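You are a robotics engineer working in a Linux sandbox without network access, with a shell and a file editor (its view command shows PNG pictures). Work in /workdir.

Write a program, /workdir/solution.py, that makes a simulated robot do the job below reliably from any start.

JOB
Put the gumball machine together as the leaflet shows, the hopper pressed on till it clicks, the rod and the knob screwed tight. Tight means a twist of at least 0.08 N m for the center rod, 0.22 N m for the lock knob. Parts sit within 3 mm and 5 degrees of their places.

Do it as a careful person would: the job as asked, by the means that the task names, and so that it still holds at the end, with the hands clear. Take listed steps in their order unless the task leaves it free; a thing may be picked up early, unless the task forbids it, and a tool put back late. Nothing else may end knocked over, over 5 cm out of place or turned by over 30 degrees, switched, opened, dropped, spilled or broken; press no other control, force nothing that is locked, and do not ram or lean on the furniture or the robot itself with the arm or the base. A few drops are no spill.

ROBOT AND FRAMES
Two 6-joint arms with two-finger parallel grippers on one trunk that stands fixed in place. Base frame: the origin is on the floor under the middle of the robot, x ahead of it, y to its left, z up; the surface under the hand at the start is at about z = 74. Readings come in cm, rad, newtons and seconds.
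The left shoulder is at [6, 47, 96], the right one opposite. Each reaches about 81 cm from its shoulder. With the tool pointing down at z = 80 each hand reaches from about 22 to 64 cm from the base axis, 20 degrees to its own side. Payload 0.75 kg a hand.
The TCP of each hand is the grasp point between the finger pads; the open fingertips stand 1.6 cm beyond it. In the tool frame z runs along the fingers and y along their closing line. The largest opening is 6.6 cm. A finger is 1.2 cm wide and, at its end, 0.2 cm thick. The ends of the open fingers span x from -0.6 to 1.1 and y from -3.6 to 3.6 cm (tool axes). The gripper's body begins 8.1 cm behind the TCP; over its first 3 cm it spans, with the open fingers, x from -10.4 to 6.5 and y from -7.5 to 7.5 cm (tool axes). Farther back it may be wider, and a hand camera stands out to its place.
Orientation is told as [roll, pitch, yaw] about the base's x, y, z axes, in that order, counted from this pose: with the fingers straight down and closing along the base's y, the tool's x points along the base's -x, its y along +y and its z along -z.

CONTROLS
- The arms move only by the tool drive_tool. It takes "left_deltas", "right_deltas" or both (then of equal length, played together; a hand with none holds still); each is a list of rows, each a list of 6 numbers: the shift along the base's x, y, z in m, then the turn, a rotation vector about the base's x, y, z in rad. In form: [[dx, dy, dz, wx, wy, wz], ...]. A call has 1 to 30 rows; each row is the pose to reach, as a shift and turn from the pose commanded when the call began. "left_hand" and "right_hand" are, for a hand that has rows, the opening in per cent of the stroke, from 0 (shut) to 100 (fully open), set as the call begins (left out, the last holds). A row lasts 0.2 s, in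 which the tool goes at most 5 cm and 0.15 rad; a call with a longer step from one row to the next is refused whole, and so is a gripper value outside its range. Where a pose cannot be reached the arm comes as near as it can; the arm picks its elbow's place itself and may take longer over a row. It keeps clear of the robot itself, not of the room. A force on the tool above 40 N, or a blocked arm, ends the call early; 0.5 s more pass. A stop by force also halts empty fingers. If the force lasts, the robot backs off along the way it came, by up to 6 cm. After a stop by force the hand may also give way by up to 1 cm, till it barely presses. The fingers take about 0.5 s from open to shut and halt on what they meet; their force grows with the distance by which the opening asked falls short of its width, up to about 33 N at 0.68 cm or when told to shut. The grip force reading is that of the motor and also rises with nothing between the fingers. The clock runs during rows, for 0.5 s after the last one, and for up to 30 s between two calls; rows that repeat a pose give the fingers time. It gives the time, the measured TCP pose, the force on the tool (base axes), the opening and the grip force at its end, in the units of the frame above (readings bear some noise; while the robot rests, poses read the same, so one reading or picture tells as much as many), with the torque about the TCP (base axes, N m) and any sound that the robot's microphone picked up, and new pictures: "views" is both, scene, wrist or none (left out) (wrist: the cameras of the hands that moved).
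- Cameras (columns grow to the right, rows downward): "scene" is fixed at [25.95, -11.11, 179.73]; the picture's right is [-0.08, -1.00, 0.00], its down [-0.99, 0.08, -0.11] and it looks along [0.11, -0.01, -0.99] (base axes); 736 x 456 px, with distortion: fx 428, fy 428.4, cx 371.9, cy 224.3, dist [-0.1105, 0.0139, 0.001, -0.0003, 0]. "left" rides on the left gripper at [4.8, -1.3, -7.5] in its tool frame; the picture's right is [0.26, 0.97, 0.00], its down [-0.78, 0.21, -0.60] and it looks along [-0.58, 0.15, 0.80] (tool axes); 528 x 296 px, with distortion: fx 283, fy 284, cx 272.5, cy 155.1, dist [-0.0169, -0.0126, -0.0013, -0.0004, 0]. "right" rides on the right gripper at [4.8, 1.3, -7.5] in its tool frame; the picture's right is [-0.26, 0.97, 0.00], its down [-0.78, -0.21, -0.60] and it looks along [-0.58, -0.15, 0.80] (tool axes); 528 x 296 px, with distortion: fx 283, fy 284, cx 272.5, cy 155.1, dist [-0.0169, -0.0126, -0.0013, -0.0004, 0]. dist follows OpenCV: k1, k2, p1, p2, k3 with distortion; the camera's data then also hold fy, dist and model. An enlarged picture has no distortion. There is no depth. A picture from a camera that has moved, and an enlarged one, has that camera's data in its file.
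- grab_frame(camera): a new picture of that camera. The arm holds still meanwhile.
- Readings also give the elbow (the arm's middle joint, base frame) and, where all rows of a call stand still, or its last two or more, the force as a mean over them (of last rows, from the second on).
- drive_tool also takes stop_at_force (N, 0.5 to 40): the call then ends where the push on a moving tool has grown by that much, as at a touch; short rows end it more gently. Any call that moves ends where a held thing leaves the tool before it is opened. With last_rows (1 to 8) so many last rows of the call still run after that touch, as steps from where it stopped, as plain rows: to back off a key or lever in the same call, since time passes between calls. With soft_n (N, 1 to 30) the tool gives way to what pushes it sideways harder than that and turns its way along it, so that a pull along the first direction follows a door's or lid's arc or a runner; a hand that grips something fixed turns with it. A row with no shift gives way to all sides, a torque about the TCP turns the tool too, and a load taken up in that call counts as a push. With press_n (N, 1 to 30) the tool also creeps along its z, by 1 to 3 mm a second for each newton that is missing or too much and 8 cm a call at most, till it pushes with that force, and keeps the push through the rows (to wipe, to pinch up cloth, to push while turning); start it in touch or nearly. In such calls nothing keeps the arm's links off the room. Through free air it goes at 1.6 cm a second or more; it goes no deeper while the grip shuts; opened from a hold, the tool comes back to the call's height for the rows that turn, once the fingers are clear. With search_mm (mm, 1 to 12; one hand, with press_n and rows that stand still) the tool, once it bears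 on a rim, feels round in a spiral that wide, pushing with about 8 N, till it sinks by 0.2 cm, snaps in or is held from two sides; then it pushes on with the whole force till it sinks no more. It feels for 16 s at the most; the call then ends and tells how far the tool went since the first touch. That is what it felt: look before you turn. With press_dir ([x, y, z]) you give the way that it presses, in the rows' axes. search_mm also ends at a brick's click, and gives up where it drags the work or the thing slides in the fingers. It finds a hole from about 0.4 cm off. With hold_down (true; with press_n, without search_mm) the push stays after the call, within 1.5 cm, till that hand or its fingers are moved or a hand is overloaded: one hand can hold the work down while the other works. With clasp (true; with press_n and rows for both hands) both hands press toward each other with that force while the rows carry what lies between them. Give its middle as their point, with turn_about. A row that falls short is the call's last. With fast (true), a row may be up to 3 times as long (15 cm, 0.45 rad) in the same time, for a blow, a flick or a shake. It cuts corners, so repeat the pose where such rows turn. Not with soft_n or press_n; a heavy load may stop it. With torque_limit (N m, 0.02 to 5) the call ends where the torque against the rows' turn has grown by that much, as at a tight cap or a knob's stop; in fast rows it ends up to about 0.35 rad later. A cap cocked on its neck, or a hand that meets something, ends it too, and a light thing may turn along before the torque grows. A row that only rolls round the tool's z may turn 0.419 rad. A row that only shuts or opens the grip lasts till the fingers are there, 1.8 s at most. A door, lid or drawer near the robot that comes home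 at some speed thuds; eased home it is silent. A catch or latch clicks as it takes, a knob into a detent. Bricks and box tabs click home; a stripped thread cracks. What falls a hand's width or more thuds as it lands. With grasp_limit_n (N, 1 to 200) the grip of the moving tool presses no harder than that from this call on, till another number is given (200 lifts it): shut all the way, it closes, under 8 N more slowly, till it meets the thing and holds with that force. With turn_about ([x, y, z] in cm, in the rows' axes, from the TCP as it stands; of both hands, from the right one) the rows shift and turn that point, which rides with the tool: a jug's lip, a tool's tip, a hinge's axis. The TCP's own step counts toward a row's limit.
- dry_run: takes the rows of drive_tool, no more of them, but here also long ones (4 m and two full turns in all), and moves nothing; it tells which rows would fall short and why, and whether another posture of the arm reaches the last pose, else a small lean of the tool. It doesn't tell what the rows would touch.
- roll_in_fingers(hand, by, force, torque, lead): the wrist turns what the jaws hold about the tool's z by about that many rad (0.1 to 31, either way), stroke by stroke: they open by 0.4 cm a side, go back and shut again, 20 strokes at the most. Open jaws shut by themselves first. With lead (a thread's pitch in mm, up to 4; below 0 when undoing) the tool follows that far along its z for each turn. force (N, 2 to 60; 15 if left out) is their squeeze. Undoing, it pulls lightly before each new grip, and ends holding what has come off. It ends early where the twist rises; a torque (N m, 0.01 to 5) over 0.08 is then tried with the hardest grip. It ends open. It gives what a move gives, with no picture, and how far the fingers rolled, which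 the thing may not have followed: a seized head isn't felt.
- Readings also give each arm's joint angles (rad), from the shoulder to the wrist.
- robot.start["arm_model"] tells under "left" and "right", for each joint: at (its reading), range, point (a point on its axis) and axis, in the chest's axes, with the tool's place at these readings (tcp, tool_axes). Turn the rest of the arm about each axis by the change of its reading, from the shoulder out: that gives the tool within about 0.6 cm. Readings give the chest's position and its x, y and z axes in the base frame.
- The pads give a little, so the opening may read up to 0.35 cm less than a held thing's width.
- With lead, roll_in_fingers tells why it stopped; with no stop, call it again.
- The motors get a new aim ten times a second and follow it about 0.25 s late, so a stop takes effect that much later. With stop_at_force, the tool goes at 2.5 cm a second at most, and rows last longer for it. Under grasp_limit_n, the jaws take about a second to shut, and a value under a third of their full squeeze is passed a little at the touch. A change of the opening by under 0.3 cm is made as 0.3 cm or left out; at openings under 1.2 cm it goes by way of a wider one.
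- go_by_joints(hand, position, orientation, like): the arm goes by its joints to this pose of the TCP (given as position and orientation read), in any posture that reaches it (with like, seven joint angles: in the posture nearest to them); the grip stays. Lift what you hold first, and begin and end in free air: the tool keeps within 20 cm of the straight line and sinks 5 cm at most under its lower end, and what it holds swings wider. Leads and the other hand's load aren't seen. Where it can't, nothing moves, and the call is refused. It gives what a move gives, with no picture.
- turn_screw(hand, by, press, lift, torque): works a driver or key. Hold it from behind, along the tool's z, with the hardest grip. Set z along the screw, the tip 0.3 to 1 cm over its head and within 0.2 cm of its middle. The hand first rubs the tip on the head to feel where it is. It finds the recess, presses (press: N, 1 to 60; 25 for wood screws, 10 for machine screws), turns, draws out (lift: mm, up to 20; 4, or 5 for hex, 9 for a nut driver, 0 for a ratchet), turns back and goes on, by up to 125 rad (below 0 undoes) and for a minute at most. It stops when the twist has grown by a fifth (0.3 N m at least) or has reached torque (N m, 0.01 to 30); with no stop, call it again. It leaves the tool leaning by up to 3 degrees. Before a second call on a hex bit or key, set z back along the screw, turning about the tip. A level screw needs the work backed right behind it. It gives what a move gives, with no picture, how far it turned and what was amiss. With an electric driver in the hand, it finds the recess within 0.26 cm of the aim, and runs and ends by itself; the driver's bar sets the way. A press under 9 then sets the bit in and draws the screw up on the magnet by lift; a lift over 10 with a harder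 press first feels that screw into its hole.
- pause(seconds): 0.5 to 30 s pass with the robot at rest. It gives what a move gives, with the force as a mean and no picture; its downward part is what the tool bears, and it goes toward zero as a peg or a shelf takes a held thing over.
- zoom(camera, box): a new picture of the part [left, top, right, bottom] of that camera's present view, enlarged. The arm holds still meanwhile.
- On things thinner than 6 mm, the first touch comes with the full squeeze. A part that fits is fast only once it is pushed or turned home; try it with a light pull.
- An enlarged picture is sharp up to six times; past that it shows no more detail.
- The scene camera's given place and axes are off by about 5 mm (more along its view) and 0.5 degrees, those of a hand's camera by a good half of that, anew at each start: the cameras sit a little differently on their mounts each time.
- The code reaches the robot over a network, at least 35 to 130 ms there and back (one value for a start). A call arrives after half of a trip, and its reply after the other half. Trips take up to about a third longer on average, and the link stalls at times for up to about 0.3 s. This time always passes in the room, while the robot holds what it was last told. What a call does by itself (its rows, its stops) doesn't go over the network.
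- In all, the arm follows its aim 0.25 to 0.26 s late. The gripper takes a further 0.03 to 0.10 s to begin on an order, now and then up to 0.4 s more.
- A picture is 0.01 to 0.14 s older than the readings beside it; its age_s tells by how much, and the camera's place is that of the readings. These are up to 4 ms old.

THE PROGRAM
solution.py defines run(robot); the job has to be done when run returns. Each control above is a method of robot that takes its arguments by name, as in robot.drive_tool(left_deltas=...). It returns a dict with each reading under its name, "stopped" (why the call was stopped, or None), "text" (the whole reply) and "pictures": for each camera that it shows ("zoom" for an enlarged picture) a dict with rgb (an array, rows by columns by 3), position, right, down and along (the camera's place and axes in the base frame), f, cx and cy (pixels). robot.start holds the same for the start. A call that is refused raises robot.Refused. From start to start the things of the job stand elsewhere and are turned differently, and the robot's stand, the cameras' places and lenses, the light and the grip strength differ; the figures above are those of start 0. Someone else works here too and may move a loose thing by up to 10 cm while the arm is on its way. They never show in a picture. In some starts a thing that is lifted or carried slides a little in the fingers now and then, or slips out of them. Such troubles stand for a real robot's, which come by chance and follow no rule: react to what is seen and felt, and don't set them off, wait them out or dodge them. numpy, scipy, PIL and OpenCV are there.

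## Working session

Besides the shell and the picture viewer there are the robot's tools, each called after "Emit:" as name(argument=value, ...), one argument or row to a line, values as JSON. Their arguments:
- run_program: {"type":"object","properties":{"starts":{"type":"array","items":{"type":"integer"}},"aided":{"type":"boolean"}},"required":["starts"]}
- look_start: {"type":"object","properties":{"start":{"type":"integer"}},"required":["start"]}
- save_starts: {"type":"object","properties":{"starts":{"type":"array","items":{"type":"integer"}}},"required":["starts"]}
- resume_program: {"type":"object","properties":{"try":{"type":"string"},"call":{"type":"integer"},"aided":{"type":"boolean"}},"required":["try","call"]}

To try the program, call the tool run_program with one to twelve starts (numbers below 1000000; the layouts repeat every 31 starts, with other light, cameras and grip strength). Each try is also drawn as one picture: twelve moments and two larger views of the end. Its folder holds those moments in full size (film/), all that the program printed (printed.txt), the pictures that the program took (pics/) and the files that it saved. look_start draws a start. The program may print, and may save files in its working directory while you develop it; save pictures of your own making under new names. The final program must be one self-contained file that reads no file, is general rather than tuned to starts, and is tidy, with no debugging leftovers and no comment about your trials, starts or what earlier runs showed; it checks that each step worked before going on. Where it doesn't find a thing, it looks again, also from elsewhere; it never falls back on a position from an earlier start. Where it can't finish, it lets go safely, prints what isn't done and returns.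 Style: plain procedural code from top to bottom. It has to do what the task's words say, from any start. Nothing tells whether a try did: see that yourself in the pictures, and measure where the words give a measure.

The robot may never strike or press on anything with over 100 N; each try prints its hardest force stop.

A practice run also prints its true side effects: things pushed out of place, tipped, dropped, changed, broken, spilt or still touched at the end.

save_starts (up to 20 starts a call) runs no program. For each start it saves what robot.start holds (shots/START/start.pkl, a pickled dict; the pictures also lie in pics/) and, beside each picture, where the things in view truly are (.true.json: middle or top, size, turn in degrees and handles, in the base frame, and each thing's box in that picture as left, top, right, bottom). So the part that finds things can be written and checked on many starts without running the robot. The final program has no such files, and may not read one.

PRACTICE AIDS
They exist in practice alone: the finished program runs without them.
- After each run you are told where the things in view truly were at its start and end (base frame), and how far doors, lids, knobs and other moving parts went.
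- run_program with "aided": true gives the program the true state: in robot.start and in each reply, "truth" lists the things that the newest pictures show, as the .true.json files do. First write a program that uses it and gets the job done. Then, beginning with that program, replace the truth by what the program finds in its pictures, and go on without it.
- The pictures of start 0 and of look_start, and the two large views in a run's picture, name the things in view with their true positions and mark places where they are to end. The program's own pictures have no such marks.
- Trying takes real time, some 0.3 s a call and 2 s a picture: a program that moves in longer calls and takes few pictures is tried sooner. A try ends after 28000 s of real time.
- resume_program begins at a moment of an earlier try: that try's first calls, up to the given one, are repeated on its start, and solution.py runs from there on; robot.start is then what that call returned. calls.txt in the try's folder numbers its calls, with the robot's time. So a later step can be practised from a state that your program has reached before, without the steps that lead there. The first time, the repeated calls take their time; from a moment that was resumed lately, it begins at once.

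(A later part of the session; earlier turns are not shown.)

```bash
cd /workdir; cat src/a_geometry.py src/b_parts.py src/c_pictures.py
```

```text
"""Puts the gumball machine together.

Every part has a small 3-D model. The edges of these models are matched in the pictures, and one Kalman filter
keeps the places of the parts, the hands and the cameras. Lengths are in cm, angles in rad.
"""
import re
from contextlib import suppress

import cv2
import numpy as np
from scipy.spatial import ConvexHull
from scipy.spatial.transform import Rotation

HANDS = ("left", "right")
TABLE_Z = 74.0
UP = np.array([0.0, 0.0, 1.0])
PLAIN, RED, BLACK, STEEL, GOLD, WHITE, BLUE, GLASS, FINGER = range(9)


# ---------------------------------------------------------------- poses (4 x 4 matrices)

def turn(vector):
    return cv2.Rodrigues(np.array(vector, float))[0]


def turn_vector(rot):
    return Rotation.from_matrix(rot).as_rotvec()


def pose(place=(0, 0, 0), rot=None, yaw=0.0):
    out = np.eye(4)
    out[:3, :3] = turn([0, 0, yaw]) if rot is None else rot
    out[:3, 3] = place
    return out


def inverse(t):
    return pose(-t[:3, :3].T @ t[:3, 3], t[:3, :3].T)


def apply(t, points):
    return np.asarray(points, float) @ t[:3, :3].T + t[:3, 3]


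def twist(step, pivot=np.zeros(3)):
    """The motion that turns by step[3:] about the pivot and then shifts by step[:3]."""
    rot = turn(step[3:])
    return pose(pivot - rot @ pivot + step[:3], rot)


def difference(a, b):
    """The shift and the turn that lead from pose b to pose a."""
    return np.r_[a[:3, 3] - b[:3, 3], turn_vector(a[:3, :3] @ b[:3, :3].T)]


def yaw_of(t):
    return float(np.arctan2(t[1, 0] - t[0, 1], t[0, 0] + t[1, 1]))


def tilt_of(t):
    return float(np.arccos(np.clip(t[2, 2], -1, 1)))


def wrap(angle, period=2 * np.pi):
    return (angle + period / 2) % period - period / 2


def length(vector):
    return float(np.linalg.norm(vector))


def corners(half, low, high):
    return np.mgrid[-half:half:2j, -half:half:2j, low:high:2j].reshape(3, -1).T


def ramp(value, zero, one):
    return np.clip((value - zero) / (one - zero), 0, 1)


# ---------------------------------------------------------------- the arms

SHOULDER = {"left": np.array([6.0, 47.0, 96.0]), "right": np.array([6.0, -47.0, 96.0])}
OUTWARD = {"left": 1, "right": -1}
LINKS = np.array([[0, 0, 0], [6, 0, 30], [0, 0, 30], [0, 0, 0], [0, 0, 0], [0, 0, 20.0]])
AXES = np.array([[0, 0, 1], [0, 1, 0], [0, 1, 0], [0, 0, 1], [0, 1, 0], [0, 0, 1.0]])
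DOWN = np.diag([-1.0, 1, -1])


def forward(hand, joints):
    """The tool's pose at these joint angles, and how it shifts and turns with each of them."""
    rot, place, axes, places = np.eye(3), SHOULDER[hand], [], []
    for angle, axis, link in zip(joints, AXES, LINKS):
        axes.append(rot @ axis)
        places.append(place)
        rot = rot @ turn(axis * angle)
        place = place + rot @ link
    return pose(place, rot), np.vstack([np.cross(axes, place - np.array(places)).T, np.array(axes).T])


def wrist_of(hand, tool):
    return tool[:3, 3] - LINKS[5, 2] * tool[:3, 2] - SHOULDER[hand]


def joints_for(hand, tool):
    wrist = wrist_of(hand, tool)
    upper, fore, span = length(LINKS[1]), length(LINKS[2]), length(wrist)
    crook = np.arctan2(LINKS[1, 0], LINKS[1, 2])
    bend = np.arccos(np.clip((span ** 2 - upper ** 2 - fore ** 2) / (2 * upper * fore), -1, 1))
    heading = np.arctan2(wrist[1], wrist[0])
    pitch = np.arctan2(length(wrist[:2]), wrist[2]) - np.arctan2(fore * np.sin(bend), upper + fore * np.cos(bend))
    m = (turn([0, 0, heading]) @ turn([0, pitch + bend, 0])).T @ tool[:3, :3]
    return np.array([heading, pitch - crook, bend + crook, np.arctan2(m[1, 2], m[0, 2]),
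                     np.arccos(np.clip(m[2, 2], -1, 1)), np.arctan2(m[2, 1], -m[2, 0])])


def read_pose(reply, hand):
    return pose(reply[hand + "_position"], Rotation.from_euler("xyz", reply[hand + "_orientation"]).as_matrix() @ DOWN)


# ---------------------------------------------------------------- meshes

def loft(loops, colour, closed=False):
    """A solid through counter-clockwise loops of equal length, listed bottom, outside, top."""
    loops = np.array(loops, float)
    count, n = loops.shape[:2]
    faces = [[k * n + i, k * n + (i + 1) % n, (k + 1) % count * n + (i + 1) % n, (k + 1) % count * n + i]
             for k in range(count - (not closed)) for i in range(n)]
    if not closed:
        faces += [list(range(n - 1, -1, -1)), list(range((count - 1) * n, count * n))]
    return {"points": loops.reshape(-1, 3), "faces": faces, "colours": [colour] * len(faces)}


def lathe(profile, colour, closed=False, sides=40):
    angles = np.arange(sides) * 2 * np.pi / sides
    return loft([[(r * np.cos(a), r * np.sin(a), z) for a in angles] for r, z in profile], colour, closed)


def prism(outline, low, high, colour):
    return loft([[(x, y, z) for x, y in outline] for z in (low, high)], colour)


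def rectangle(x0, x1, y0, y1, z):
    return [(x0, y0, z), (x1, y0, z), (x1, y1, z), (x0, y1, z)]


def block(x0, x1, y0, y1, low, high, colour):
    return loft([rectangle(x0, x1, y0, y1, z) for z in (low, high)], colour)


def oblong(x, y, z, cut):
    """A level rectangle of these half sizes with its corners cut."""
    return [(a, b, z) for a, b in [(x, cut - y), (x, y - cut), (x - cut, y), (cut - x, y),
                                   (-x, y - cut), (-x, cut - y), (cut - x, -y), (x - cut, -y)]]


def moved(piece, t):
    return dict(piece, points=apply(t, piece["points"]))


def mesh(*pieces):
    """Joins pieces and lists their face normals and their edges with the two faces at each."""
    points, faces, colours = np.zeros((0, 3)), [], []
    for piece in pieces:
        faces += [np.array(face) + len(points) for face in piece["faces"]]
        points = np.vstack([points, piece["points"]])
        colours += piece["colours"]
    normals = np.array([np.cross(points[f], points[np.roll(f, -1)]).sum(0) for f in faces])
    normals /= np.linalg.norm(normals, axis=1, keepdims=True) + 1e-12
    owner = {(a, b): k for k, f in enumerate(faces) for a, b in zip(f, np.roll(f, -1))}
    edges = np.array([(a, b, k, owner[b, a]) for (a, b), k in owner.items() if a < b])
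    middle = (points.min(0) + points.max(0)) / 2
    return {"points": points, "faces": faces, "normals": normals, "edges": edges, "colours": np.array(colours),
            "first": np.array([f[0] for f in faces]), "middle": middle,
            "radius": np.linalg.norm(points - middle, axis=1).max(),
            "sharp": (normals[edges[:, 2]] * normals[edges[:, 3]]).sum(1) < 0.8}


# ---------------------------------------------------------------- the parts (origin in the middle of the foot)

def base_mesh():
    out, inner, slot, floor, rail = 5.2, 4.62, 2.29, 4.19, 4.73
    walls = [(slot, -out), (out, -out), (out, out), (-out, out), (-out, -out), (-slot, -out), (-slot, -inner),
             (-inner, -inner), (-inner, inner), (inner, inner), (inner, -inner), (slot, -inner)]
    return mesh(loft([oblong(6.4, 6.4, 0.05, 0.15), oblong(6.4, 6.4, 0.92, 0.15), oblong(6.21, 6.21, 1.11, 0.1)], RED),
                block(-out, out, -out, out, 1.11, floor, RED), prism(walls, floor, 9.0, RED),
                block(-slot, slot, -out, -inner, floor, 4.48, RED),
                block(2.75, 2.98, -1.41, 3.0, floor, rail, RED), block(-2.98, -2.75, -1.41, 3.0, floor, rail, RED),
                block(-2.05, 2.05, -2.05, -1.82, floor, rail, RED), block(-2.05, 2.05, 3.29, 3.51, floor, rail, RED),
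                block(-1.5, 1.5, -5.75, -out, 1.4, 3.85, STEEL))


def cup_mesh():
    return mesh(loft([oblong(2.5, 2.39, 0, 0.18), oblong(2.5, 2.39, 3.76, 0.18), oblong(2.28, 2.17, 3.76, 0.05),
                      oblong(2.28, 2.17, 0.2, 0.05)], BLACK))


def mechanism_mesh():
    half = [(2.8, -0.74), (2.8, -0.39), (2.17, -0.39), (2.17, 0.39), (2.75, 0.39), (2.75, 1.53)]
    return mesh(prism(half + [(-x, y) for x, y in half[::-1]], 0, 4.5, STEEL),
                block(-1.67, 1.67, -2.04, -1.28, 1.47, 2.06, GOLD), block(-1.28, 1.28, -0.7, -0.48, 4.4, 4.51, BLACK))


def hopper_mesh():
    return mesh(block(-5.2, 5.2, -5.2, 5.2, 0.55, 1.08, RED),
                lathe([(3.64, 1.08), (3.9, 1.08), (3.9, 2.68), (3.64, 2.95)], RED, True),
                lathe([(0.48, 1.08), (0.48, 3.35)], RED, sides=16), lathe([(0.3, 3.35), (0.3, 4.9)], STEEL, sides=16))


def wheel_mesh():
    return mesh(lathe([(3.04, 0), (3.4, 0), (3.4, 0.87), (3.04, 0.87)], WHITE, True),
                lathe([(0.55, 0), (1.05, 0), (1.05, 2.48), (0.55, 2.48)], WHITE, True, 24),
                *[moved(block(1.0, 3.06, -0.2, 0.2, 0, 0.87, WHITE), pose(yaw=k * np.pi / 3)) for k in range(6)])


def plate_mesh():
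    angles = np.linspace(0, 0.97, 6)
    blade = [(3.4 * np.cos(a), 3.4 * np.sin(a)) for a in angles] + [(1.5 * np.cos(a), 1.5 * np.sin(a)) for a in angles[::-1]]
    return mesh(lathe([(1.22, 0), (1.7, 0), (1.7, 1.58), (1.22, 1.58)], BLUE, True, 32),
                *[moved(prism(blade, 0, 0.34, BLUE), pose(yaw=k * 2 * np.pi / 3)) for k in range(3)])


def rod_mesh():
    return mesh(lathe([(0.8, 0), (0.8, 7.0)], STEEL, sides=6), lathe([(0.285, 7.0), (0.285, 11.0)], STEEL, sides=16))


def stand_mesh():
    return mesh(loft([oblong(2.6, 2.6, 0, 0.08), oblong(2.6, 2.6, 2.5, 0.08), oblong(1.04, 1.04, 2.5, 0.01),
                      oblong(1.04, 1.04, 0.4, 0.01)], BLACK))


def globe_mesh():
    ball = [(5.95 * np.cos(a), 4.8 + 5.29 * np.sin(a)) for a in np.linspace(-0.74, 0.83, 12)]
    foot, neck = [(4.03, 1.1), (4.03, 0), (4.33, 0), (4.33, 1.1)], [(3.94, 8.75), (3.94, 9.6), (3.6, 9.6), (3.6, 8.75)]
    return mesh(lathe(foot + ball + neck, GLASS, sides=48))


def ring_mesh():
    return mesh(lathe([(4.0, 0), (4.4, 0), (4.4, 1.2), (3.35, 1.2), (3.35, 0.78), (4.0, 0.78)], BLACK, True, 48))


def lid_mesh():
    return mesh(lathe([(0.4, 0), (4.85, 0), (4.85, 0.64), (4.38, 1.16), (1.6, 1.85), (1.6, 3.1), (0.4, 3.1)],
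                      RED, True, 48))


def knob_mesh():
    return mesh(lathe([(1.38, 0), (1.38, 1.5), (1.19, 1.81), (0.65, 2.1)], GOLD, sides=24))


def finger_mesh(opening, whole):
    """Both fingers in the tool's frame: their wedges alone, or whole."""
    sections = [(-3.3, -2.24, 1.46, 0.5, 2.33), (1.5, -0.5, 0.5, 0.0, 0.16)]
    if whole:
        sections = [(-6.2, -3.3, 2.7, 0.8, 2.9), (-5.2, -3.0, 2.8, 0.7, 2.9), (-4.0, -2.55, 2.2, 0.58, 2.6)] + sections
    spans = lambda side, near, far: sorted((side * (opening / 2 + near), side * (opening / 2 + far)))
    return mesh(*[loft([rectangle(TIP_X + x0, TIP_X + x1, *spans(side, near, far), z) for z, x0, x1, near, far in sections], FINGER)
                  for side in (1, -1)])


TIP_X = 0.35
HOPPER_PLUG = mesh(block(-4.5, 4.5, -2.5, 2.5, 0, 0.55, RED))
MESHES = {"base": base_mesh(), "cup": cup_mesh(), "mechanism": mechanism_mesh(), "hopper": hopper_mesh(),
          "wheel": wheel_mesh(), "plate": plate_mesh(), "rod": rod_mesh(), "globe": globe_mesh(), "ring": ring_mesh(),
          "lid": lid_mesh(), "knob": knob_mesh(), "stand": stand_mesh()}


# ---------------------------------------------------------------- pictures

SHADES = np.array([[170, 170, 170], [130, 25, 30], [35, 35, 35], [170, 170, 170], [170, 130, 40], [170, 170, 170],
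                   [35, 70, 130], [170, 170, 170], [25, 25, 25]], np.float32)


def camera_pose(picture):
    u, _, vt = np.linalg.svd(np.array([picture["right"], picture["down"], picture["along"]], float).T)
    return pose(picture["position"], u @ vt)


def make_view(picture, camera):
    """A picture without distortion, with its lens and with how much each pixel looks like each material."""
    rgb, f, cx, cy = picture["rgb"], picture["f"], picture["cx"], picture["cy"]
    if picture.get("dist") is not None:
        lens = np.array([[f, 0, cx], [0, picture.get("fy", f), cy], [0, 0, 1.0]])
        plain = np.array([[f, 0, cx], [0, f, cy], [0, 0, 1.0]])
        maps = cv2.initUndistortRectifyMap(lens, np.array(picture["dist"], float), None, plain, rgb.shape[1::-1], cv2.CV_32FC1)
        rgb = cv2.remap(rgb, *maps, cv2.INTER_CUBIC, borderMode=cv2.BORDER_REPLICATE)
    image = cv2.GaussianBlur(rgb.astype(np.float32), (0, 0), 0.8)
    r, g, b = image.transpose(2, 0, 1)
    yellow, warmth = ramp((g - b) / (g + b + 20), 0.16, 0.3), (r - g) / (r + g + 20)
    red, gold = ramp(warmth, 0.08, 0.22) * (1 - yellow), ramp(warmth, -0.2, -0.08) * yellow
    blue = ramp((b - r) / (b + r + 20), 0.08, 0.25)
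    grey, bright = 1 - np.maximum(np.maximum(red, yellow), blue), image.max(2)
    black, anything = grey * ramp(bright, 135, 85), np.ones_like(r)
    looks = np.array([anything, red, black, anything, gold, grey * ramp(bright, 35, 70), blue, anything, black])
    return {"rgb": rgb, "image": image, "looks": looks, "camera": camera, "pose": camera_pose(picture), "f": f,
            "centre": np.array([cx, cy], float), "size": np.array(rgb.shape[1::-1])}


def pixels(view, points):
    local = apply(inverse(view["pose"]), points)
    return local[..., :2] / np.maximum(local[..., 2:], 0.3) * view["f"] + view["centre"]


def on_level(view, uv, z):
    """Where the rays through these pixels meet the level z."""
    flat = (np.asarray(uv, float) - view["centre"]) / view["f"]
    ray = np.concatenate([flat, np.ones(flat.shape[:-1] + (1,))], -1) @ view["pose"][:3, :3].T
    return view["pose"][:3, 3] + ray * (z - view["pose"][2, 3]) / ray[..., 2:]


def render(view, things):
    """Which face shows at each pixel (0: none), and each face's plane, normal, material and thing."""
    width, height = view["size"]
    nearness, index = np.zeros((height, width), np.float32), np.zeros((height, width), np.int32)
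    planes, normals, colours, owners = [np.zeros((1, 3))], [np.zeros((1, 3))], [[PLAIN]], [[-1]]
    count, (cx, cy), f = 1, view["centre"], view["f"]
    xs, ys = np.arange(width, dtype=np.float32), np.arange(height, dtype=np.float32)[:, None]
    to_pixels = np.array([[1 / f, 0, -cx / f], [0, 1 / f, -cy / f], [0, 0, 1]])
    for number, (shape, place) in enumerate(things):
        local = inverse(view["pose"]) @ place
        points, normal = apply(local, shape["points"]), shape["normals"] @ local[:3, :3].T
        offset = (normal * points[shape["first"]]).sum(1)
        plane = normal / np.minimum(offset, -1e-6)[:, None] @ to_pixels
        uv = np.clip(points[:, :2] / np.maximum(points[:, 2:], 0.3) * f + view["centre"], -3e4, 3e4)
        fine = np.round(uv * 16).astype(np.int32)
        for k in np.flatnonzero((offset < -1e-3) & (shape["colours"] != GLASS)):
            face = shape["faces"][k]
            x0, y0, w, h = cv2.boundingRect(fine[face] >> 4)
            x1, y1, x0, y0 = min(x0 + w + 1, width), min(y0 + h + 1, height), max(x0, 0), max(y0, 0)
            if x1 <= x0 or y1 <= y0:
                continue
            mask = np.zeros((y1 - y0, x1 - x0), np.uint8)
            cv2.fillPoly(mask, [fine[face] - np.int32([x0 * 16, y0 * 16])], 1, shift=4)
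            a, b, c = plane[k].tolist()
            near = np.minimum(a * xs[x0:x1] + (b * ys[y0:y1] + c), 1 / max(points[face, 2].min(), 0.3))
            mask = mask.view(bool) & (near > nearness[y0:y1, x0:x1])
            nearness[y0:y1, x0:x1][mask] = near[mask]
            index[y0:y1, x0:x1][mask] = count + k
        count += len(plane)
        planes.append(plane)
        normals.append(normal)
        colours.append(shape["colours"])
        owners.append([number] * len(plane))
    return {"index": index, "nearness": nearness, "planes": np.vstack(planes), "normals": np.vstack(normals),
            "colours": np.concatenate(colours), "owners": np.concatenate(owners)}


def edge_normals(view, points, ways):
    way = pixels(view, points + 0.01 * ways) - pixels(view, points)
    return way[:, ::-1] * [1, -1] / (np.linalg.norm(way, axis=1, keepdims=True) + 1e-9)


def edge_samples(view, shape, place, others, margin=5):
    """Points on the edges of a thing that the camera should see, with their directions and the materials beside them."""
    drawn = render(view, [(shape, place)] + others)
    points = apply(place, shape["points"])
    facing = ((shape["normals"] @ place[:3, :3].T) * (view["pose"][:3, 3] - points[shape["first"]])).sum(1) > 0
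    a, b, f1, f2 = shape["edges"].T
    glass = shape["colours"][0] == GLASS
    edges = np.flatnonzero((facing[f1] != facing[f2]) | (shape["sharp"] & (facing[f1] | glass)))
    corners = pixels(view, points)
    sizes = np.minimum(np.linalg.norm(corners[a[edges]] - corners[b[edges]], axis=1), 2000)
    sizes /= np.clip(sizes.sum() / 500, 2, 5)
    ends = np.cumsum(sizes)
    marks = np.arange(0.5, ends[-1])
    which = np.searchsorted(ends, marks)
    share, edges = 1 - (ends[which] - marks) / sizes[which], edges[which]
    ways = points[b[edges]] - points[a[edges]]
    points = points[a[edges]] + ways * share[:, None]
    ways /= np.linalg.norm(ways, axis=1, keepdims=True)
    uv, depth = pixels(view, points), apply(inverse(view["pose"]), points)[:, 2]
    keep = ((uv > 5) & (uv < view["size"] - 6)).all(1) & (depth > 2)
    uv, normals = np.clip(uv, 5, view["size"] - 6), edge_normals(view, points, ways)
    at = lambda picture, spots: picture[tuple(np.round(spots).astype(int).T[::-1])]
    sides = [at(drawn["index"], uv + side * normals) for side in (-2, 2)]
    gaps = [1 / np.maximum((drawn["planes"][s, :2] * uv).sum(1) + drawn["planes"][s, 2], 1e-4) - depth for s in sides]
    colours = np.column_stack([drawn["colours"][s] for s in sides])
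    cover = np.where(drawn["owners"][drawn["index"]] > 0, drawn["nearness"], 0).astype(np.float32)
    keep &= np.minimum(*gaps) > -0.25
    keep &= at(cv2.erode(drawn["nearness"], np.ones((3, 3), np.uint8)), uv) * (depth - 0.25) < 1
    keep &= at(cv2.dilate(cover, np.ones((2 * margin + 1,) * 2, np.uint8)), uv) * (depth - 0.6) < 1
    keep &= (((drawn["normals"][sides[0]] * drawn["normals"][sides[1]]).sum(1) < 0.85) | (np.abs(gaps[0] - gaps[1]) > 0.2)
             | (colours[:, 0] != colours[:, 1]) | glass)
    keep &= ~np.isin(colours, (BLACK, FINGER)).all(1) | (colours == BLACK).all(1)
    return {"points": points[keep], "ways": ways[keep], "colours": colours[keep], "edges": edges[keep], "share": share[keep]}


def edge_merit(view, colours, before, after, step):
    """How well each colour step (0 to 1) suits an edge with these materials at the pixels before and after it."""
    spot = lambda uv: np.clip(uv + 0.5, 0, view["size"] - 1).astype(int).T[::-1]
    (v0, u0), (v1, u1) = spot(before), spot(after)
    looks = view["looks"][colours[:, 0], v0, u0] * view["looks"][colours[:, 1], v1, u1]
    if step is None:
        step = view["image"][v1, u1] - view["image"][v0, u0]
    else:
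        step = step.swapaxes(0, 1)
    size = np.sqrt((step * step).sum(-1))
    wrong = (step * (SHADES[colours[:, 1]] - SHADES[colours[:, 0]])).sum(-1) < 0
    half = np.where(colours[:, 0] == colours[:, 1], 10, np.where(SHADES[colours[:, 0], 1] == SHADES[colours[:, 1], 1], 12, 30))
    return (size / (size + half) * (0.1 + 0.9 * looks) * (1 - 0.8 * wrong)).T


def match_edges(view, edges, width):
    """For each edge point: its normal, how far along that the picture's edge lies, and the merit of the match."""
    uv, normals = pixels(view, edges["points"]), edge_normals(view, edges["points"], edges["ways"])
    reach = int(2.5 * width) + 2
    line = uv[:, None] + np.arange(-reach - 1, reach + 2)[None, :, None] * normals[:, None]
    shade = 0
    for side in (-1.5, 0, 1.5):
        spots = (line + side * (normals[:, ::-1] * [1, -1])[:, None]).astype(np.float32)
        shade = shade + cv2.remap(view["image"], spots[..., 0], spots[..., 1], cv2.INTER_LINEAR, borderMode=cv2.BORDER_REPLICATE) / 3
    step, line = shade[:, 2:] - shade[:, :-2], line[:, 1:-1]
    size, offsets = np.linalg.norm(step, axis=2), np.arange(-reach, reach + 1)
    merit = edge_merit(view, edges["colours"], line - 2.5 * normals[:, None], line + 2.5 * normals[:, None], step * 1.6)
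    merit = merit[:, 1:-1] * (size[:, 1:-1] > size[:, :-2]) * (size[:, 1:-1] >= size[:, 2:])
    merit *= np.exp(-0.5 * (offsets[1:-1] / width) ** 2)
    rows, best = np.arange(len(uv)), merit.argmax(1)
    a, b, c = (size[rows, best + k] for k in range(3))
    return normals, offsets[best + 1] + np.clip((a - c) / (2 * (a - 2 * b + c) - 1e-6), -0.5, 0.5), merit[rows, best]


def pixel_rates(view, points, normals, pivot):
    """How far each point's image moves along its normal for a small shift and turn about the pivot."""
    local = apply(inverse(view["pose"]), points)
    rate = np.column_stack([normals, -(normals * local[:, :2]).sum(1) / local[:, 2]]) * view["f"] / local[:, 2:]
    rate = rate @ view["pose"][:3, :3].T
    return np.hstack([rate, np.cross(points - pivot, rate)])


def shifted(edges, motion):
    return dict(edges, points=apply(motion, edges["points"]), ways=edges["ways"] @ motion[:3, :3].T)


def search_pose(view, edges, pivot, doubt):
    """A few distinct steps, drawn from the doubt about a thing's pose, that bring its edges near those in the picture."""
    few = slice(None, None, 1 + len(edges["points"]) // 130)
    points, colours = edges["points"][few], edges["colours"][few]
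    uv, normals = pixels(view, points), edge_normals(view, points, edges["ways"][few])
    root = np.linalg.cholesky(doubt)
    rates = np.stack([pixel_rates(view, points, np.tile(axis, (len(uv), 1)), pivot) for axis in np.eye(2)], 1) @ root
    _, spread, axes = np.linalg.svd(rates.reshape(-1, 6) / np.sqrt(len(uv)), full_matrices=False)
    rates, root = rates @ axes.T, root @ axes.T
    if spread[0] < 1.5:
        return [np.zeros(6)]
    gap = 2.0
    while np.prod(1 + 3 * spread / gap) > 1500:
        gap *= 1.2
    random = np.random.default_rng(0)
    draws = random.normal(size=(int(np.prod(1 + 3 * spread / gap) * 2) + 100, 6)) * 1.3 * np.minimum(spread / gap, 1)
    for narrowing in range(4):
        spots = uv[:, None] + (rates @ draws.T).transpose(0, 2, 1)
        merit = edge_merit(view, colours, spots - gap * normals[:, None], spots + gap * normals[:, None], None)
        order = np.argsort((draws ** 2).sum(1) / 250 - merit.mean(0))[:300]
        best = []
        while len(order) and len(best) < (8, 6, 4, 3)[narrowing]:
            best.append(draws[order[0]])
            order = order[np.linalg.norm((draws[order] - best[-1]) * spread, axis=1) > 1.5 * gap]
        draws = np.vstack([best] + [draw + random.normal(size=(60, 6)) * np.minimum(0.45 * gap / spread, 0.7) for draw in best])
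        gap = max(2.0, 0.6 * gap)
    return [root @ draw for draw in best]


def refine_pose(view, edges, pivot, doubt, step, widths):
    """Fits edge points to the picture. Gives the step, what the picture tells about it, and the merit of the fit."""
    for width in widths:
        now = shifted(edges, twist(step, pivot))
        normals, offsets, merit = match_edges(view, now, width)
        rates = pixel_rates(view, now["points"], normals, pivot + step[:3])
        blur = 0.02 * view["f"] / length(pivot - view["pose"][:3, 3])
        weights = merit / (0.15 * width ** 2 + blur ** 2) * min(0.3, 40 / len(merit))
        told = rates.T @ (rates * weights[:, None])
        pull = rates.T @ (weights * offsets) + told @ step
        step = np.linalg.solve(told + np.linalg.inv(doubt), pull)
    return {"step": step, "told": told, "pull": pull, "merit": merit.mean(), "count": len(merit),
            "surprise": step @ np.linalg.solve(doubt, step)}


def fit_pose(view, shape, place, doubt, others):
    """Where a thing lies in a picture, as a step about its middle from the expected place; None if it is out of sight."""
    pivot = apply(place, shape["middle"])
    edges = edge_samples(view, shape, place, others)
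    if len(edges["points"]) < 15:
        return None
    fits = [refine_pose(view, edges, pivot, doubt, step, (3, 3, 2, 2, 1.5)) for step in search_pose(view, edges, pivot, doubt)]
    step = max(fits, key=lambda fit: fit["merit"] - fit["surprise"] / 250)["step"]
    edges = edge_samples(view, shape, twist(step, pivot) @ place, others)
    if len(edges["points"]) < 15:
        return None
    return refine_pose(view, shifted(edges, inverse(twist(step, pivot))), pivot, doubt, step, (2, 2, 1.5, 1.5, 1.5))
```

```bash
cd /workdir; cat src/d_filter.py src/d_finding.py
```

```text
# ---------------------------------------------------------------- the filter: frames that hang on one another

FRAMES = ["table", "scene", "left", "right", "left eye", "right eye", "left joints", "right joints"] + list(MESHES)
SLOT = {name: slice(6 * k, 6 * k + 6) for k, name in enumerate(FRAMES)}
SAG = np.array([0.07, 0.07, 0.07, 0.0035, 0.0035, 0.0035])
JOINT_ERRORS = np.array([0.008, 0.012, 0.012, 0.035, 0.035, 0.05])


def new_world(robot):
    start = robot.start
    world = {"robot": robot, "reply": start, "parent": dict.fromkeys(MESHES, "table"), "local": {},
             "doubt": np.eye(6 * len(FRAMES)) * 1e-8, "offsets": {}, "read": {}, "mount": {}, "aim": {}, "bias": {}, "way": {}, "lens": {}, "held": {}, "seats": {}, "shift": np.zeros(3), "stuck": set(), "astray": set(), "mishaps": 0, "back": np.inf, "heard": "", "idle twists": [], "twists": [0.0] * 3}
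    set_frame(world, "table", None, pose([0, 0, TABLE_Z]), [0, 0, 0.15, 0, 0, 0])
    set_frame(world, "scene", None, camera_pose(start["pictures"]["scene"]), [0.5, 0.5, 1.0, 0.009, 0.009, 0.009])
    for hand in HANDS:
        world["read"][hand] = read_pose(start, hand)
        world["aim"][hand] = joints_for(hand, pose(start[hand + "_position"], DOWN))
        world["mount"][hand] = inverse(world["read"][hand]) @ camera_pose(start["pictures"][hand])
        world["offsets"][hand], world["bias"][hand], world["way"][hand] = np.zeros((3, 6))
        loosen(world, hand + " joints", JOINT_ERRORS)
        set_frame(world, hand, None, pose(), SAG)
        set_frame(world, hand + " eye", hand, world["mount"][hand], [0.35, 0.35, 0.35, 0.005, 0.005, 0.005])
    for camera, picture in start["pictures"].items():
        world["lens"][camera] = dict(picture, size=np.array(picture["rgb"].shape[1::-1]))
    return world


def set_frame(world, name, parent, local, spread):
    world["parent"][name], world["local"][name] = parent, local
    world["doubt"][SLOT[name]] = 0
    world["doubt"][:, SLOT[name]] = 0
    loosen(world, name, spread)


def loosen(world, name, spread):
    """Adds to the doubt about a frame. For a part, the spread is along and about the room's axes."""
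    change = np.kron(np.eye(2), placed(world, name)[:3, :3].T if name in MESHES else np.eye(3)) * spread
    world["doubt"][SLOT[name], SLOT[name]] += change @ change.T + 1e-8 * np.eye(6)


def arm_state(world, hand):
    """The tool's pose with the joints' zero errors put right, and how it changes with them."""
    joints = joints_for(hand, world["read"][hand])
    true, rates = forward(hand, joints + world["offsets"][hand])
    return true @ inverse(forward(hand, joints)[0]) @ world["read"][hand], rates


def placed(world, name):
    parent, local = world["parent"][name], world["local"][name]
    if name in HANDS:
        return arm_state(world, name)[0] @ local
    return local if parent is None else placed(world, parent) @ local


def rates_of(world, name, pivot):
    """How a frame shifts at the pivot, and turns, with each number of the filter's state."""
    rates = np.zeros((6, 6 * len(FRAMES)))
    while name is not None:
        place = placed(world, name)
        carry = np.eye(6)
        carry[:3, 3:] = np.cross(np.eye(3), pivot - place[:3, 3]).T
        rates[:, SLOT[name]] = carry @ np.kron(np.eye(2), place[:3, :3])
        if name in HANDS:
            rates[:, SLOT[name + " joints"]] = carry @ arm_state(world, name)[1]
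        name = world["parent"][name]
    return rates


def learn(world, rates, told, pull):
    """Takes in a measurement of rates @ state, given by its information matrix and vector."""
    gain = world["doubt"] @ rates.T @ np.linalg.inv(np.eye(len(told)) + told @ rates @ world["doubt"] @ rates.T)
    step = gain @ pull
    doubt = world["doubt"] - gain @ told @ rates @ world["doubt"]
    world["doubt"] = (doubt + doubt.T) / 2
    for name in world["local"]:
        world["local"][name] = world["local"][name] @ twist(step[SLOT[name]])
    for hand in HANDS:
        world["offsets"][hand] = world["offsets"][hand] + step[SLOT[hand + " joints"]]


def hang(world, name, parent):
    """Hangs a frame on another one, leaving its place and what is known about that as they are."""
    place = placed(world, name)
    change = np.eye(6 * len(FRAMES))
    change[SLOT[name]] = np.kron(np.eye(2), place[:3, :3].T) @ (rates_of(world, name, place[:3, 3])
                                                               - rates_of(world, parent, place[:3, 3]))
    world["doubt"] = change @ world["doubt"] @ change.T
    world["parent"][name], world["local"][name] = parent, inverse(placed(world, parent)) @ place


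def note_reading(world, hand, reading):
    """Takes in a new reading of a hand's pose; the farther it has moved, the less is known of its sag."""
    step = difference(reading, world["read"][hand])
    world["read"][hand] = reading
    kept = np.exp(-(length(step[:3]) + 20 * length(step[3:])) / 25)
    world["local"][hand] = twist(kept * difference(world["local"][hand], pose()))
    world["doubt"][SLOT[hand]] *= kept
    world["doubt"][:, SLOT[hand]] *= kept
    loosen(world, hand, SAG * np.sqrt(1 - kept ** 2))


def call(world, control, **arguments):
    reply = getattr(world["robot"], control)(**arguments)
    world["heard"] += str(reply.get("heard") or "")
    if "right_position" in reply:
        world["reply"] = reply
        for hand in HANDS:
            note_reading(world, hand, read_pose(reply, hand))
    return reply


# ---------------------------------------------------------------- looking

# The merit from which on a fit is used, and that from which on it shows beyond doubt that a part lies just so.
LEAST_MERIT = dict.fromkeys(FRAMES, 0.24) | {"globe": 0.2, "rod": 0.3, "cup": 0.2, "knob": 0.17}
SURE_MERIT = dict.fromkeys(FRAMES, 0.36) | {"globe": 0.38, "knob": 0.32, "stand": 0.45, "rod": 0.45, "mechanism": 0.43}
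SIZE_ERROR = 0.05


def eye_of(camera):
    return camera if camera == "scene" else camera + " eye"


def opening(world, hand):
    return world["reply"][hand + "_gripper_width"]


def snap(world, camera, points=None):
    """A new picture, enlarged on these points if any are given."""
    if points is None:
        view = make_view(call(world, "grab_frame", camera=camera)["pictures"][camera], camera)
    else:
        view = make_view(call(world, "zoom", camera=camera, box=box_round(world, camera, points))["pictures"]["zoom"], camera)
    if camera in HANDS:
        note_reading(world, camera, view["pose"] @ inverse(world["mount"][camera]))
    view["pose"] = placed(world, eye_of(camera))
    return view


def box_round(world, camera, points):
    lens = world["lens"][camera]
    local = apply(inverse(placed(world, eye_of(camera))), points)
    flat = local[:, :2] / np.maximum(local[:, 2:], 1)
    uv = np.clip(flat * (1 + lens["dist"][0] * np.minimum((flat ** 2).sum(1, keepdims=True), 1)) * lens["f"]
                 + [lens["cx"], lens["cy"]], 0, lens["size"])
    size = np.maximum(uv.max(0) - uv.min(0) + 16, 5.5 * lens["f"] / max(local[:, 2].mean(), 1))
    half = lens["size"] / 2 * np.clip((size / lens["size"]).max(), 1 / 6, 0.98)
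    middle = np.clip((uv.min(0) + uv.max(0)) / 2, half, lens["size"] - half)
    return [int(value) for value in np.r_[middle - half, middle + half]]


def outline(world, name, extra=0.0):
    """Points all round a part, pushed outward by the extra distance."""
    shape = MESHES[name]
    spokes = shape["points"][::1 + len(shape["points"]) // 100] - shape["middle"]
    return apply(placed(world, name), shape["middle"] + spokes * (1 + extra / np.linalg.norm(spokes, axis=1, keepdims=True)))


def parts(world, without):
    return [(MESHES[name], placed(world, name)) for name in MESHES if name not in without and name in world["local"]]


def fingers(world):
    return [(finger_mesh(opening(world, hand), True), placed(world, hand)) for hand in HANDS]


def in_the_way(world, view, without, shape, place):
    """The other things that show near a thing in a picture."""
    eye = view["pose"][:3, 3]

    def cone(thing):
        way = apply(thing[1], thing[0]["middle"]) - eye
        return way / length(way), np.arcsin(min(thing[0]["radius"] / length(way), 1))

    way, width = cone((shape, place))
    return [thing for thing in parts(world, without)
            if np.arccos(np.clip(cone(thing)[0] @ way, -1, 1)) < cone(thing)[1] + width] + fingers(world)


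def measure(world, view, name):
    """Fits a part, or a hand's fingers, to a picture, without changing what is known.

    The models' sizes are a little off, so how large a part looks says only so much about its distance.
    """
    view["pose"], place = placed(world, eye_of(view["camera"])), placed(world, name)
    shape = finger_mesh(opening(world, name), False) if name in HANDS else MESHES[name]
    pivot = apply(place, shape["middle"])
    rates = rates_of(world, name, pivot) - rates_of(world, eye_of(view["camera"]), pivot)
    depth = np.r_[pivot - view["pose"][:3, 3], 0, 0, 0] * SIZE_ERROR / shape["radius"] * (name not in HANDS)
    doubt = rates @ world["doubt"] @ rates.T + np.outer(depth, depth) + 1e-8 * np.eye(6)
    fit = fit_pose(view, shape, place, doubt, [] if name in HANDS else in_the_way(world, view, [name], shape, place))
    if fit:
        kept = np.eye(6) - np.outer(fit["told"] @ depth, depth) / (1 + depth @ fit["told"] @ depth)
        fit.update(rates=rates, told=kept @ fit["told"], pull=kept @ fit["pull"])
    return fit


def convincing(fit, least):
    return bool(fit and fit["merit"] > least and fit["surprise"] < 40)


def observe(world, view, name, least=None):
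    """Learns from a picture where a thing is. Tells whether it was seen."""
    fit = measure(world, view, name)
    seen = convincing(fit, least or LEAST_MERIT[name])
    if seen:
        learn(world, fit["rates"], fit["told"], fit["pull"])
    return seen


# ---------------------------------------------------------------- finding the parts on the table

CELL = 0.25
GRID = np.mgrid[16:80:CELL, -62:42:CELL, TABLE_Z:TABLE_Z + 1][..., 0].transpose(1, 2, 0)
# For each part: its material, the two heights and the two radii between which that shows, and after how many
# degrees of turn it looks the same.
SIGNS = {"lid": (RED, 0, 1, 0, 4.8, 0), "base": (RED, 0, 8, 0, 6.6, 360), "hopper": (RED, 0.5, 1.1, 0, 6.0, 90),
         "ring": (BLACK, 0, 1.2, 3.3, 4.4, 0), "plate": (BLUE, 0, 0.8, 1.2, 3.2, 120), "knob": (GOLD, 0, 1.7, 0, 1.3, 0),
         "globe": (GLASS, 3, 7, 3.8, 5.8, 0), "cup": (BLACK, 0, 3.8, 0, 2.7, 180), "stand": (BLACK, 0, 2.5, 1.2, 2.8, 90),
         "wheel": (WHITE, 0, 0.9, 0, 3.4, 60), "mechanism": (STEEL, 0, 4.5, 0, 2.3, 360), "rod": (STEEL, 0, 1.4, 0, 3.0, 60)}
# For each part that a fall may tip over: the point to hold it by then, and the turns with which it can come to rest.
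TIPPINGS = {"cup": [(0, 0, 2.2), (np.pi / 2, 0, 0), (0, np.pi / 2, 0)], "rod": [(0, 0, 3.8), (np.pi / 2, 0, 0)],
            "mechanism": [(0, 0.96, 2.9), (0.8, 0, 0), (-np.pi / 2, 0, 0)], "knob": [(0, 0, 0.8), (0, np.pi / 2, 0)]}
ROD_IN_STAND = pose([0, 0, 0.4])
# Places, yaws and leans from which the hands' cameras see all of the table between them.
LOOKOUTS = [("right", 32, -20, 0, 0.3), ("left", 32, 20, 0, 0.3), ("right", 26, -10, 0.6, 0.3),
            ("right", 32, -40, 0, 0.3), ("left", 32, 10, -1.6, 0), ("right", 26, -10, 1.6, 0)]


def sampled(view, layer, points, beyond=0):
    uv = pixels(view, points).astype(np.float32)
    return cv2.remap(layer, uv[..., 0], uv[..., 1], cv2.INTER_LINEAR, borderValue=beyond)


def cover(view, things):
    """Where these things show in a picture, with a small margin."""
    shown = render(view, [(dict(shape, colours=0 * shape["colours"]), place) for shape, place in things])["index"] > 0
    return cv2.dilate(shown.astype(np.float32), np.ones((5, 5), np.uint8))


def bare_table(world, view):
    """How much each pixel looks like the table's top."""
    shade, middle = np.log(view["image"] + 8), GRID[40:190, 90:330]
    table = np.median(sampled(view, shade, middle)[sampled(view, cover(view, fingers(world)), middle, 1) == 0], axis=0)
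    for allowed in (1.6, 1.0):
        off = shade - table
        bright = off.mean(2)
        bare = (ramp(np.linalg.norm(off - bright[..., None], axis=2) / allowed, 0.07, 0.035)
                * ramp(bright / allowed, -0.35, -0.2) * ramp(bright / allowed, 0.18, 0.1)).astype(np.float32)
        weight = cv2.GaussianBlur(bare, (0, 0), 25)[..., None]
        table = (cv2.GaussianBlur(shade * bare[..., None], (0, 0), 25) + 0.05 * table) / (weight + 0.05)
    return bare


def rim_mean(view, layer, spots, low, high, inner, outer, beyond=0):
    """The mean of a layer along the outlines of upright drums of these radii that stand on each of the spots."""
    layer, total = cv2.GaussianBlur(layer.astype(np.float32), (0, 0), 1), 0
    radii = inner + (outer - inner) * (np.arange(40) + 0.5) / 40
    for radius, angle in zip(radii, 2.4 * np.arange(40)):
        way = np.array([np.cos(angle), np.sin(angle), 0])
        height = np.where((spots - view["pose"][:3, 3]) @ way > 0, high, low)
        total += radius * sampled(view, layer, spots + radius * way + height[..., None] * UP, beyond)
    return total / radii.sum()


def likely_spots(world, view, bare, name, missing):
    """Places where the table shows a patch of a part's size and colour that no other part explains, with their scores."""
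    material, low, high, inner, outer, _ = SIGNS[name]
    looks = view["looks"][material] if material in (RED, BLUE, GOLD) else 1 - view["looks"][[RED, BLUE]].max(0)
    if material in (BLACK, WHITE, GLASS):
        dark = ramp(view["image"].mean(2) / np.average(view["image"].mean(2), weights=bare + 1e-6), 0.75, 0.55)
        looks = looks * (dark if material == BLACK else 1 - 0.7 * dark)
    others, hidden, spots = cover(view, parts(world, missing)), cover(view, fingers(world)), GRID[::2, ::2]
    patch = looks * (1 - bare) * (1 - others) * (1 - hidden)
    score = (rim_mean(view, patch, spots, low, high, inner, outer)
             - rim_mean(view, patch + 0.4 * hidden, spots, low, high, outer + 0.6, outer + 1.8, 0.4))
    score *= (0.3 + rim_mean(view, np.maximum(bare, others), spots, low, high, outer + 1, outer + 3)) * (spots[..., 0] < world["back"])
    for thing in obstacles(world, missing):
        score[sideways_gap(thing, spots) < 0.4 * outer] = 0
    if name in world["local"]:
        score *= 1 - 0.6 * ramp(np.linalg.norm((spots - placed(world, name)[:3, 3])[..., :2], axis=2), 12, 25)
    best = []
    while score.max() > 0.12 and len(best) < 5:
        best.append((score.max(), spots.reshape(-1, 3)[score.argmax()]))
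        score[np.linalg.norm(spots - best[-1][1], axis=2) < 0.6 * outer + 2.5] = 0
    return best


def resting(name, tipping):
    """The pose of a part that lies tipped over on the table, with the point to hold it by over the origin."""
    rot = turn(tipping)
    return pose(-(rot @ TIPPINGS[name][0]) * [1, 1, 0] - UP * (MESHES[name]["points"] @ rot[2]).min(), rot)


def try_spot(view, name, spot, others, riders, any_way_up):
    """The merit of the best fit of a part near a spot, and its pose there on the table. The riders go along with it."""
    fits, rests = [(0.0, pose())], [(pose(), SIGNS[name][5])]
    if any_way_up and name in TIPPINGS:
        rests += [(resting(name, tipping), 360) for tipping in TIPPINGS[name][1:]]
    for rest, period in rests:
        doubt = np.diag(np.square([0.7, 0.7, 0.2, 0.005, 0.005, 0.15 if period else 0.001]))
        for yaw in np.radians(range(0, max(period, 1), 30)):
            place = pose(spot, yaw=yaw) @ rest
            fit = fit_pose(view, MESHES[name], place, doubt, others + [(shape, place @ local) for shape, local in riders])
            if fit:
                level = twist(fit["step"], apply(place, MESHES[name]["middle"])) @ pose(spot, yaw=yaw)
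                fits.append((fit["merit"] - 0.1 * tipped(rest), pose(level[:3, 3] * [1, 1, 0], yaw=yaw_of(level)) @ rest))
    print("   tried", name, spot, np.round([fit[0] for fit in fits[1:]], 2))  # DBG
    return max(fits, key=lambda fit: fit[0])


def try_stand(view, spot, others):
    """The stand shows little of itself, so it is told by the rod that stands in it."""
    merit, place = try_spot(view, "rod", apply(ROD_IN_STAND, spot), others, [(MESHES["stand"], inverse(ROD_IN_STAND))], False)
    return merit, try_spot(view, "stand", place[:3, 3] + UP * TABLE_Z, others, [(MESHES["rod"], ROD_IN_STAND)], False)[1]


def search(world, camera, names):
    """Searches all that a camera sees for these parts. Gives the names of those that it didn't find."""
    if not names:
        return []
    view, missing = overview(world, camera), list(names)
    bare = bare_table(world, view)
    for name in names:
        best, size, known = (0.0,), SIGNS[name][4] + 2, name in world["local"]
        aboard = machine(world)[1:] * (name == "base")
        riders = [(MESHES[other], inverse(placed(world, name)) @ placed(world, other)) for other in aboard]
        for score, spot in likely_spots(world, view, bare, name, missing + aboard):
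            if 0.75 * score > best[0]:
                close = snap(world, camera, spot + corners(size + 3 * (name == "rod"), 0, BODIES["rod" if name == "stand" else name][3]))
                others = in_the_way(world, close, missing + aboard, MESHES[name], pose(spot))
                merit, place = try_stand(close, spot, others) if name == "stand" else try_spot(close, name, spot, others, riders, known)
                if merit > SURE_MERIT[name] and score * merit > best[0]:
                    best = (score * merit, place, close)
        if best[0]:
            set_frame(world, name, "table", best[1], [0.1, 0.1, 0, 0, 0, 0.03])
            fit = measure(world, best[2], name)
            if fit:
                loosen(world, name, [10, 10, 0, 0, 0, 0.1])
                learn(world, fit["rates"], fit["told"], fit["pull"])
                missing.remove(name)
    return missing


def overview(world, camera):
    return snap(world, camera, None if camera in HANDS else np.mgrid[21:75:2j, -56:36:2j, TABLE_Z:TABLE_Z + 1].reshape(3, -1).T)


def rod_in_stand(world):
    """Looks from near by whether the rod stands or leans in its stand."""
    last_place = world["local"]["rod"]
    stand_rod(world, yaw_of(last_place), [0.25, 0.25, 0.03, 0.08, 0.08, 0.15])
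    travel(world, "right", view_pose(world, "right", "rod", 0.4), width=FULL_OPENING)
    there = look_at(world, "right", "rod", 3.0) and look_at(world, "right", "rod", share=1.0)
    park(world, "right")
    if not there:
        world["local"]["rod"] = last_place
    return there


def stand_rod(world, yaw, spread):
    set_frame(world, "rod", "stand", ROD_IN_STAND @ pose(yaw=yaw - yaw_of(world["local"]["stand"])), spread)
    hang(world, "rod", "table")


def find(world, names):
    """Looks for parts from above and then, as long as any is missing, with the hands' cameras from several sides."""
    for hand in HANDS:
        park(world, hand)
    if "rod" in names and rod_in_stand(world):
        names = [name for name in names if name != "rod"]
    missing = search(world, "scene", names)
    for hand, x, y, yaw, lean in LOOKOUTS:
        if missing:
            travel(world, hand, pose([x, y, 108], turn([0, 0, yaw]) @ turn([0, lean, 0]) @ DOWN), width=FULL_OPENING)
            missing = search(world, hand, missing)
            park(world, hand)
    if missing and search(world, "scene", missing):
        raise Trouble("not found: " + ", ".join(missing))


def survey(world):
    """Finds all parts, and ties what the camera above sees to what the right hand sees."""
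    find(world, [name for name in SIGNS if name != "rod"])
    stand_rod(world, wrap(yaw_of(world["local"]["stand"]), np.pi / 2), [0.1, 0.1, 0, 0.01, 0.01, 0.05])
    view = overview(world, "scene")
    bare = bare_table(world, view)
    mark_out(world, sampled(view, bare, GRID) > 0.5)
    for hand in HANDS:
        calibrate(world, hand)
    travel(world, "right", view_pose(world, "right", "base", 0.4))
    look_at(world, "right", "base", 3.0)
    look_at(world, "right", "base")
    mark_out(world, sampled(dict(view, pose=placed(world, "scene")), bare, GRID) > 0.5)


def mark_out(world, bare):
    """Takes for the place to work in what lies between the parts, and the bare table within the box round them."""
    points = np.vstack([footprint(name, placed(world, name)) for name in BODIES])
    sides = ConvexHull(points[:, :2]).equations
    between = (GRID[..., :2] @ sides[:, :2].T + sides[:, 2]).max(-1) < 0
    boxed = ((GRID > points.min(0)) & (GRID < points.max(0)))[..., :2].all(-1)
    world["area"] = CELL * cv2.distanceTransform((between | boxed & bare).astype(np.uint8), cv2.DIST_L2, 5)
    world["back"] = max(points[:, 0].max() + 1.5, placed(world, "stand")[0, 3] + 10)


def has_gone(world, view, name):
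    """Tells whether the camera above has a clear view of a part's place and doesn't see the part there."""
    loosen(world, name, [0.05, 0.05, 0, 0, 0, 0.005])
    if convincing(measure(world, view, name), SURE_MERIT[name]):
        return False
    fit = measure(world, snap(world, "scene", outline(world, name, 2)), name)
    return fit is not None and not convincing(fit, SURE_MERIT[name])


def review(world):
    """Checks from above that the loose parts still are where they were, and finds those that aren't."""
    for hand in HANDS:
        park(world, hand)
    view = overview(world, "scene")
    for name in ["base"] + loose(world):
        if name not in ("rod", *world["astray"]) and has_gone(world, view, name):
            world["astray"].add(name)
    lost = [name for name in SIGNS if name in world["astray"]]
    if lost:
        print("   lost", lost)  # DBG
        search(world, "scene", [name for name in lost if world["parent"][name] != "table"])
        find(world, [name for name in lost if world["parent"][name] == "table"])
        world["astray"].clear()
        world["back"] = max([world["back"]] + [outline(world, name)[:, 0].max() + 1.5 for name in lost])
```

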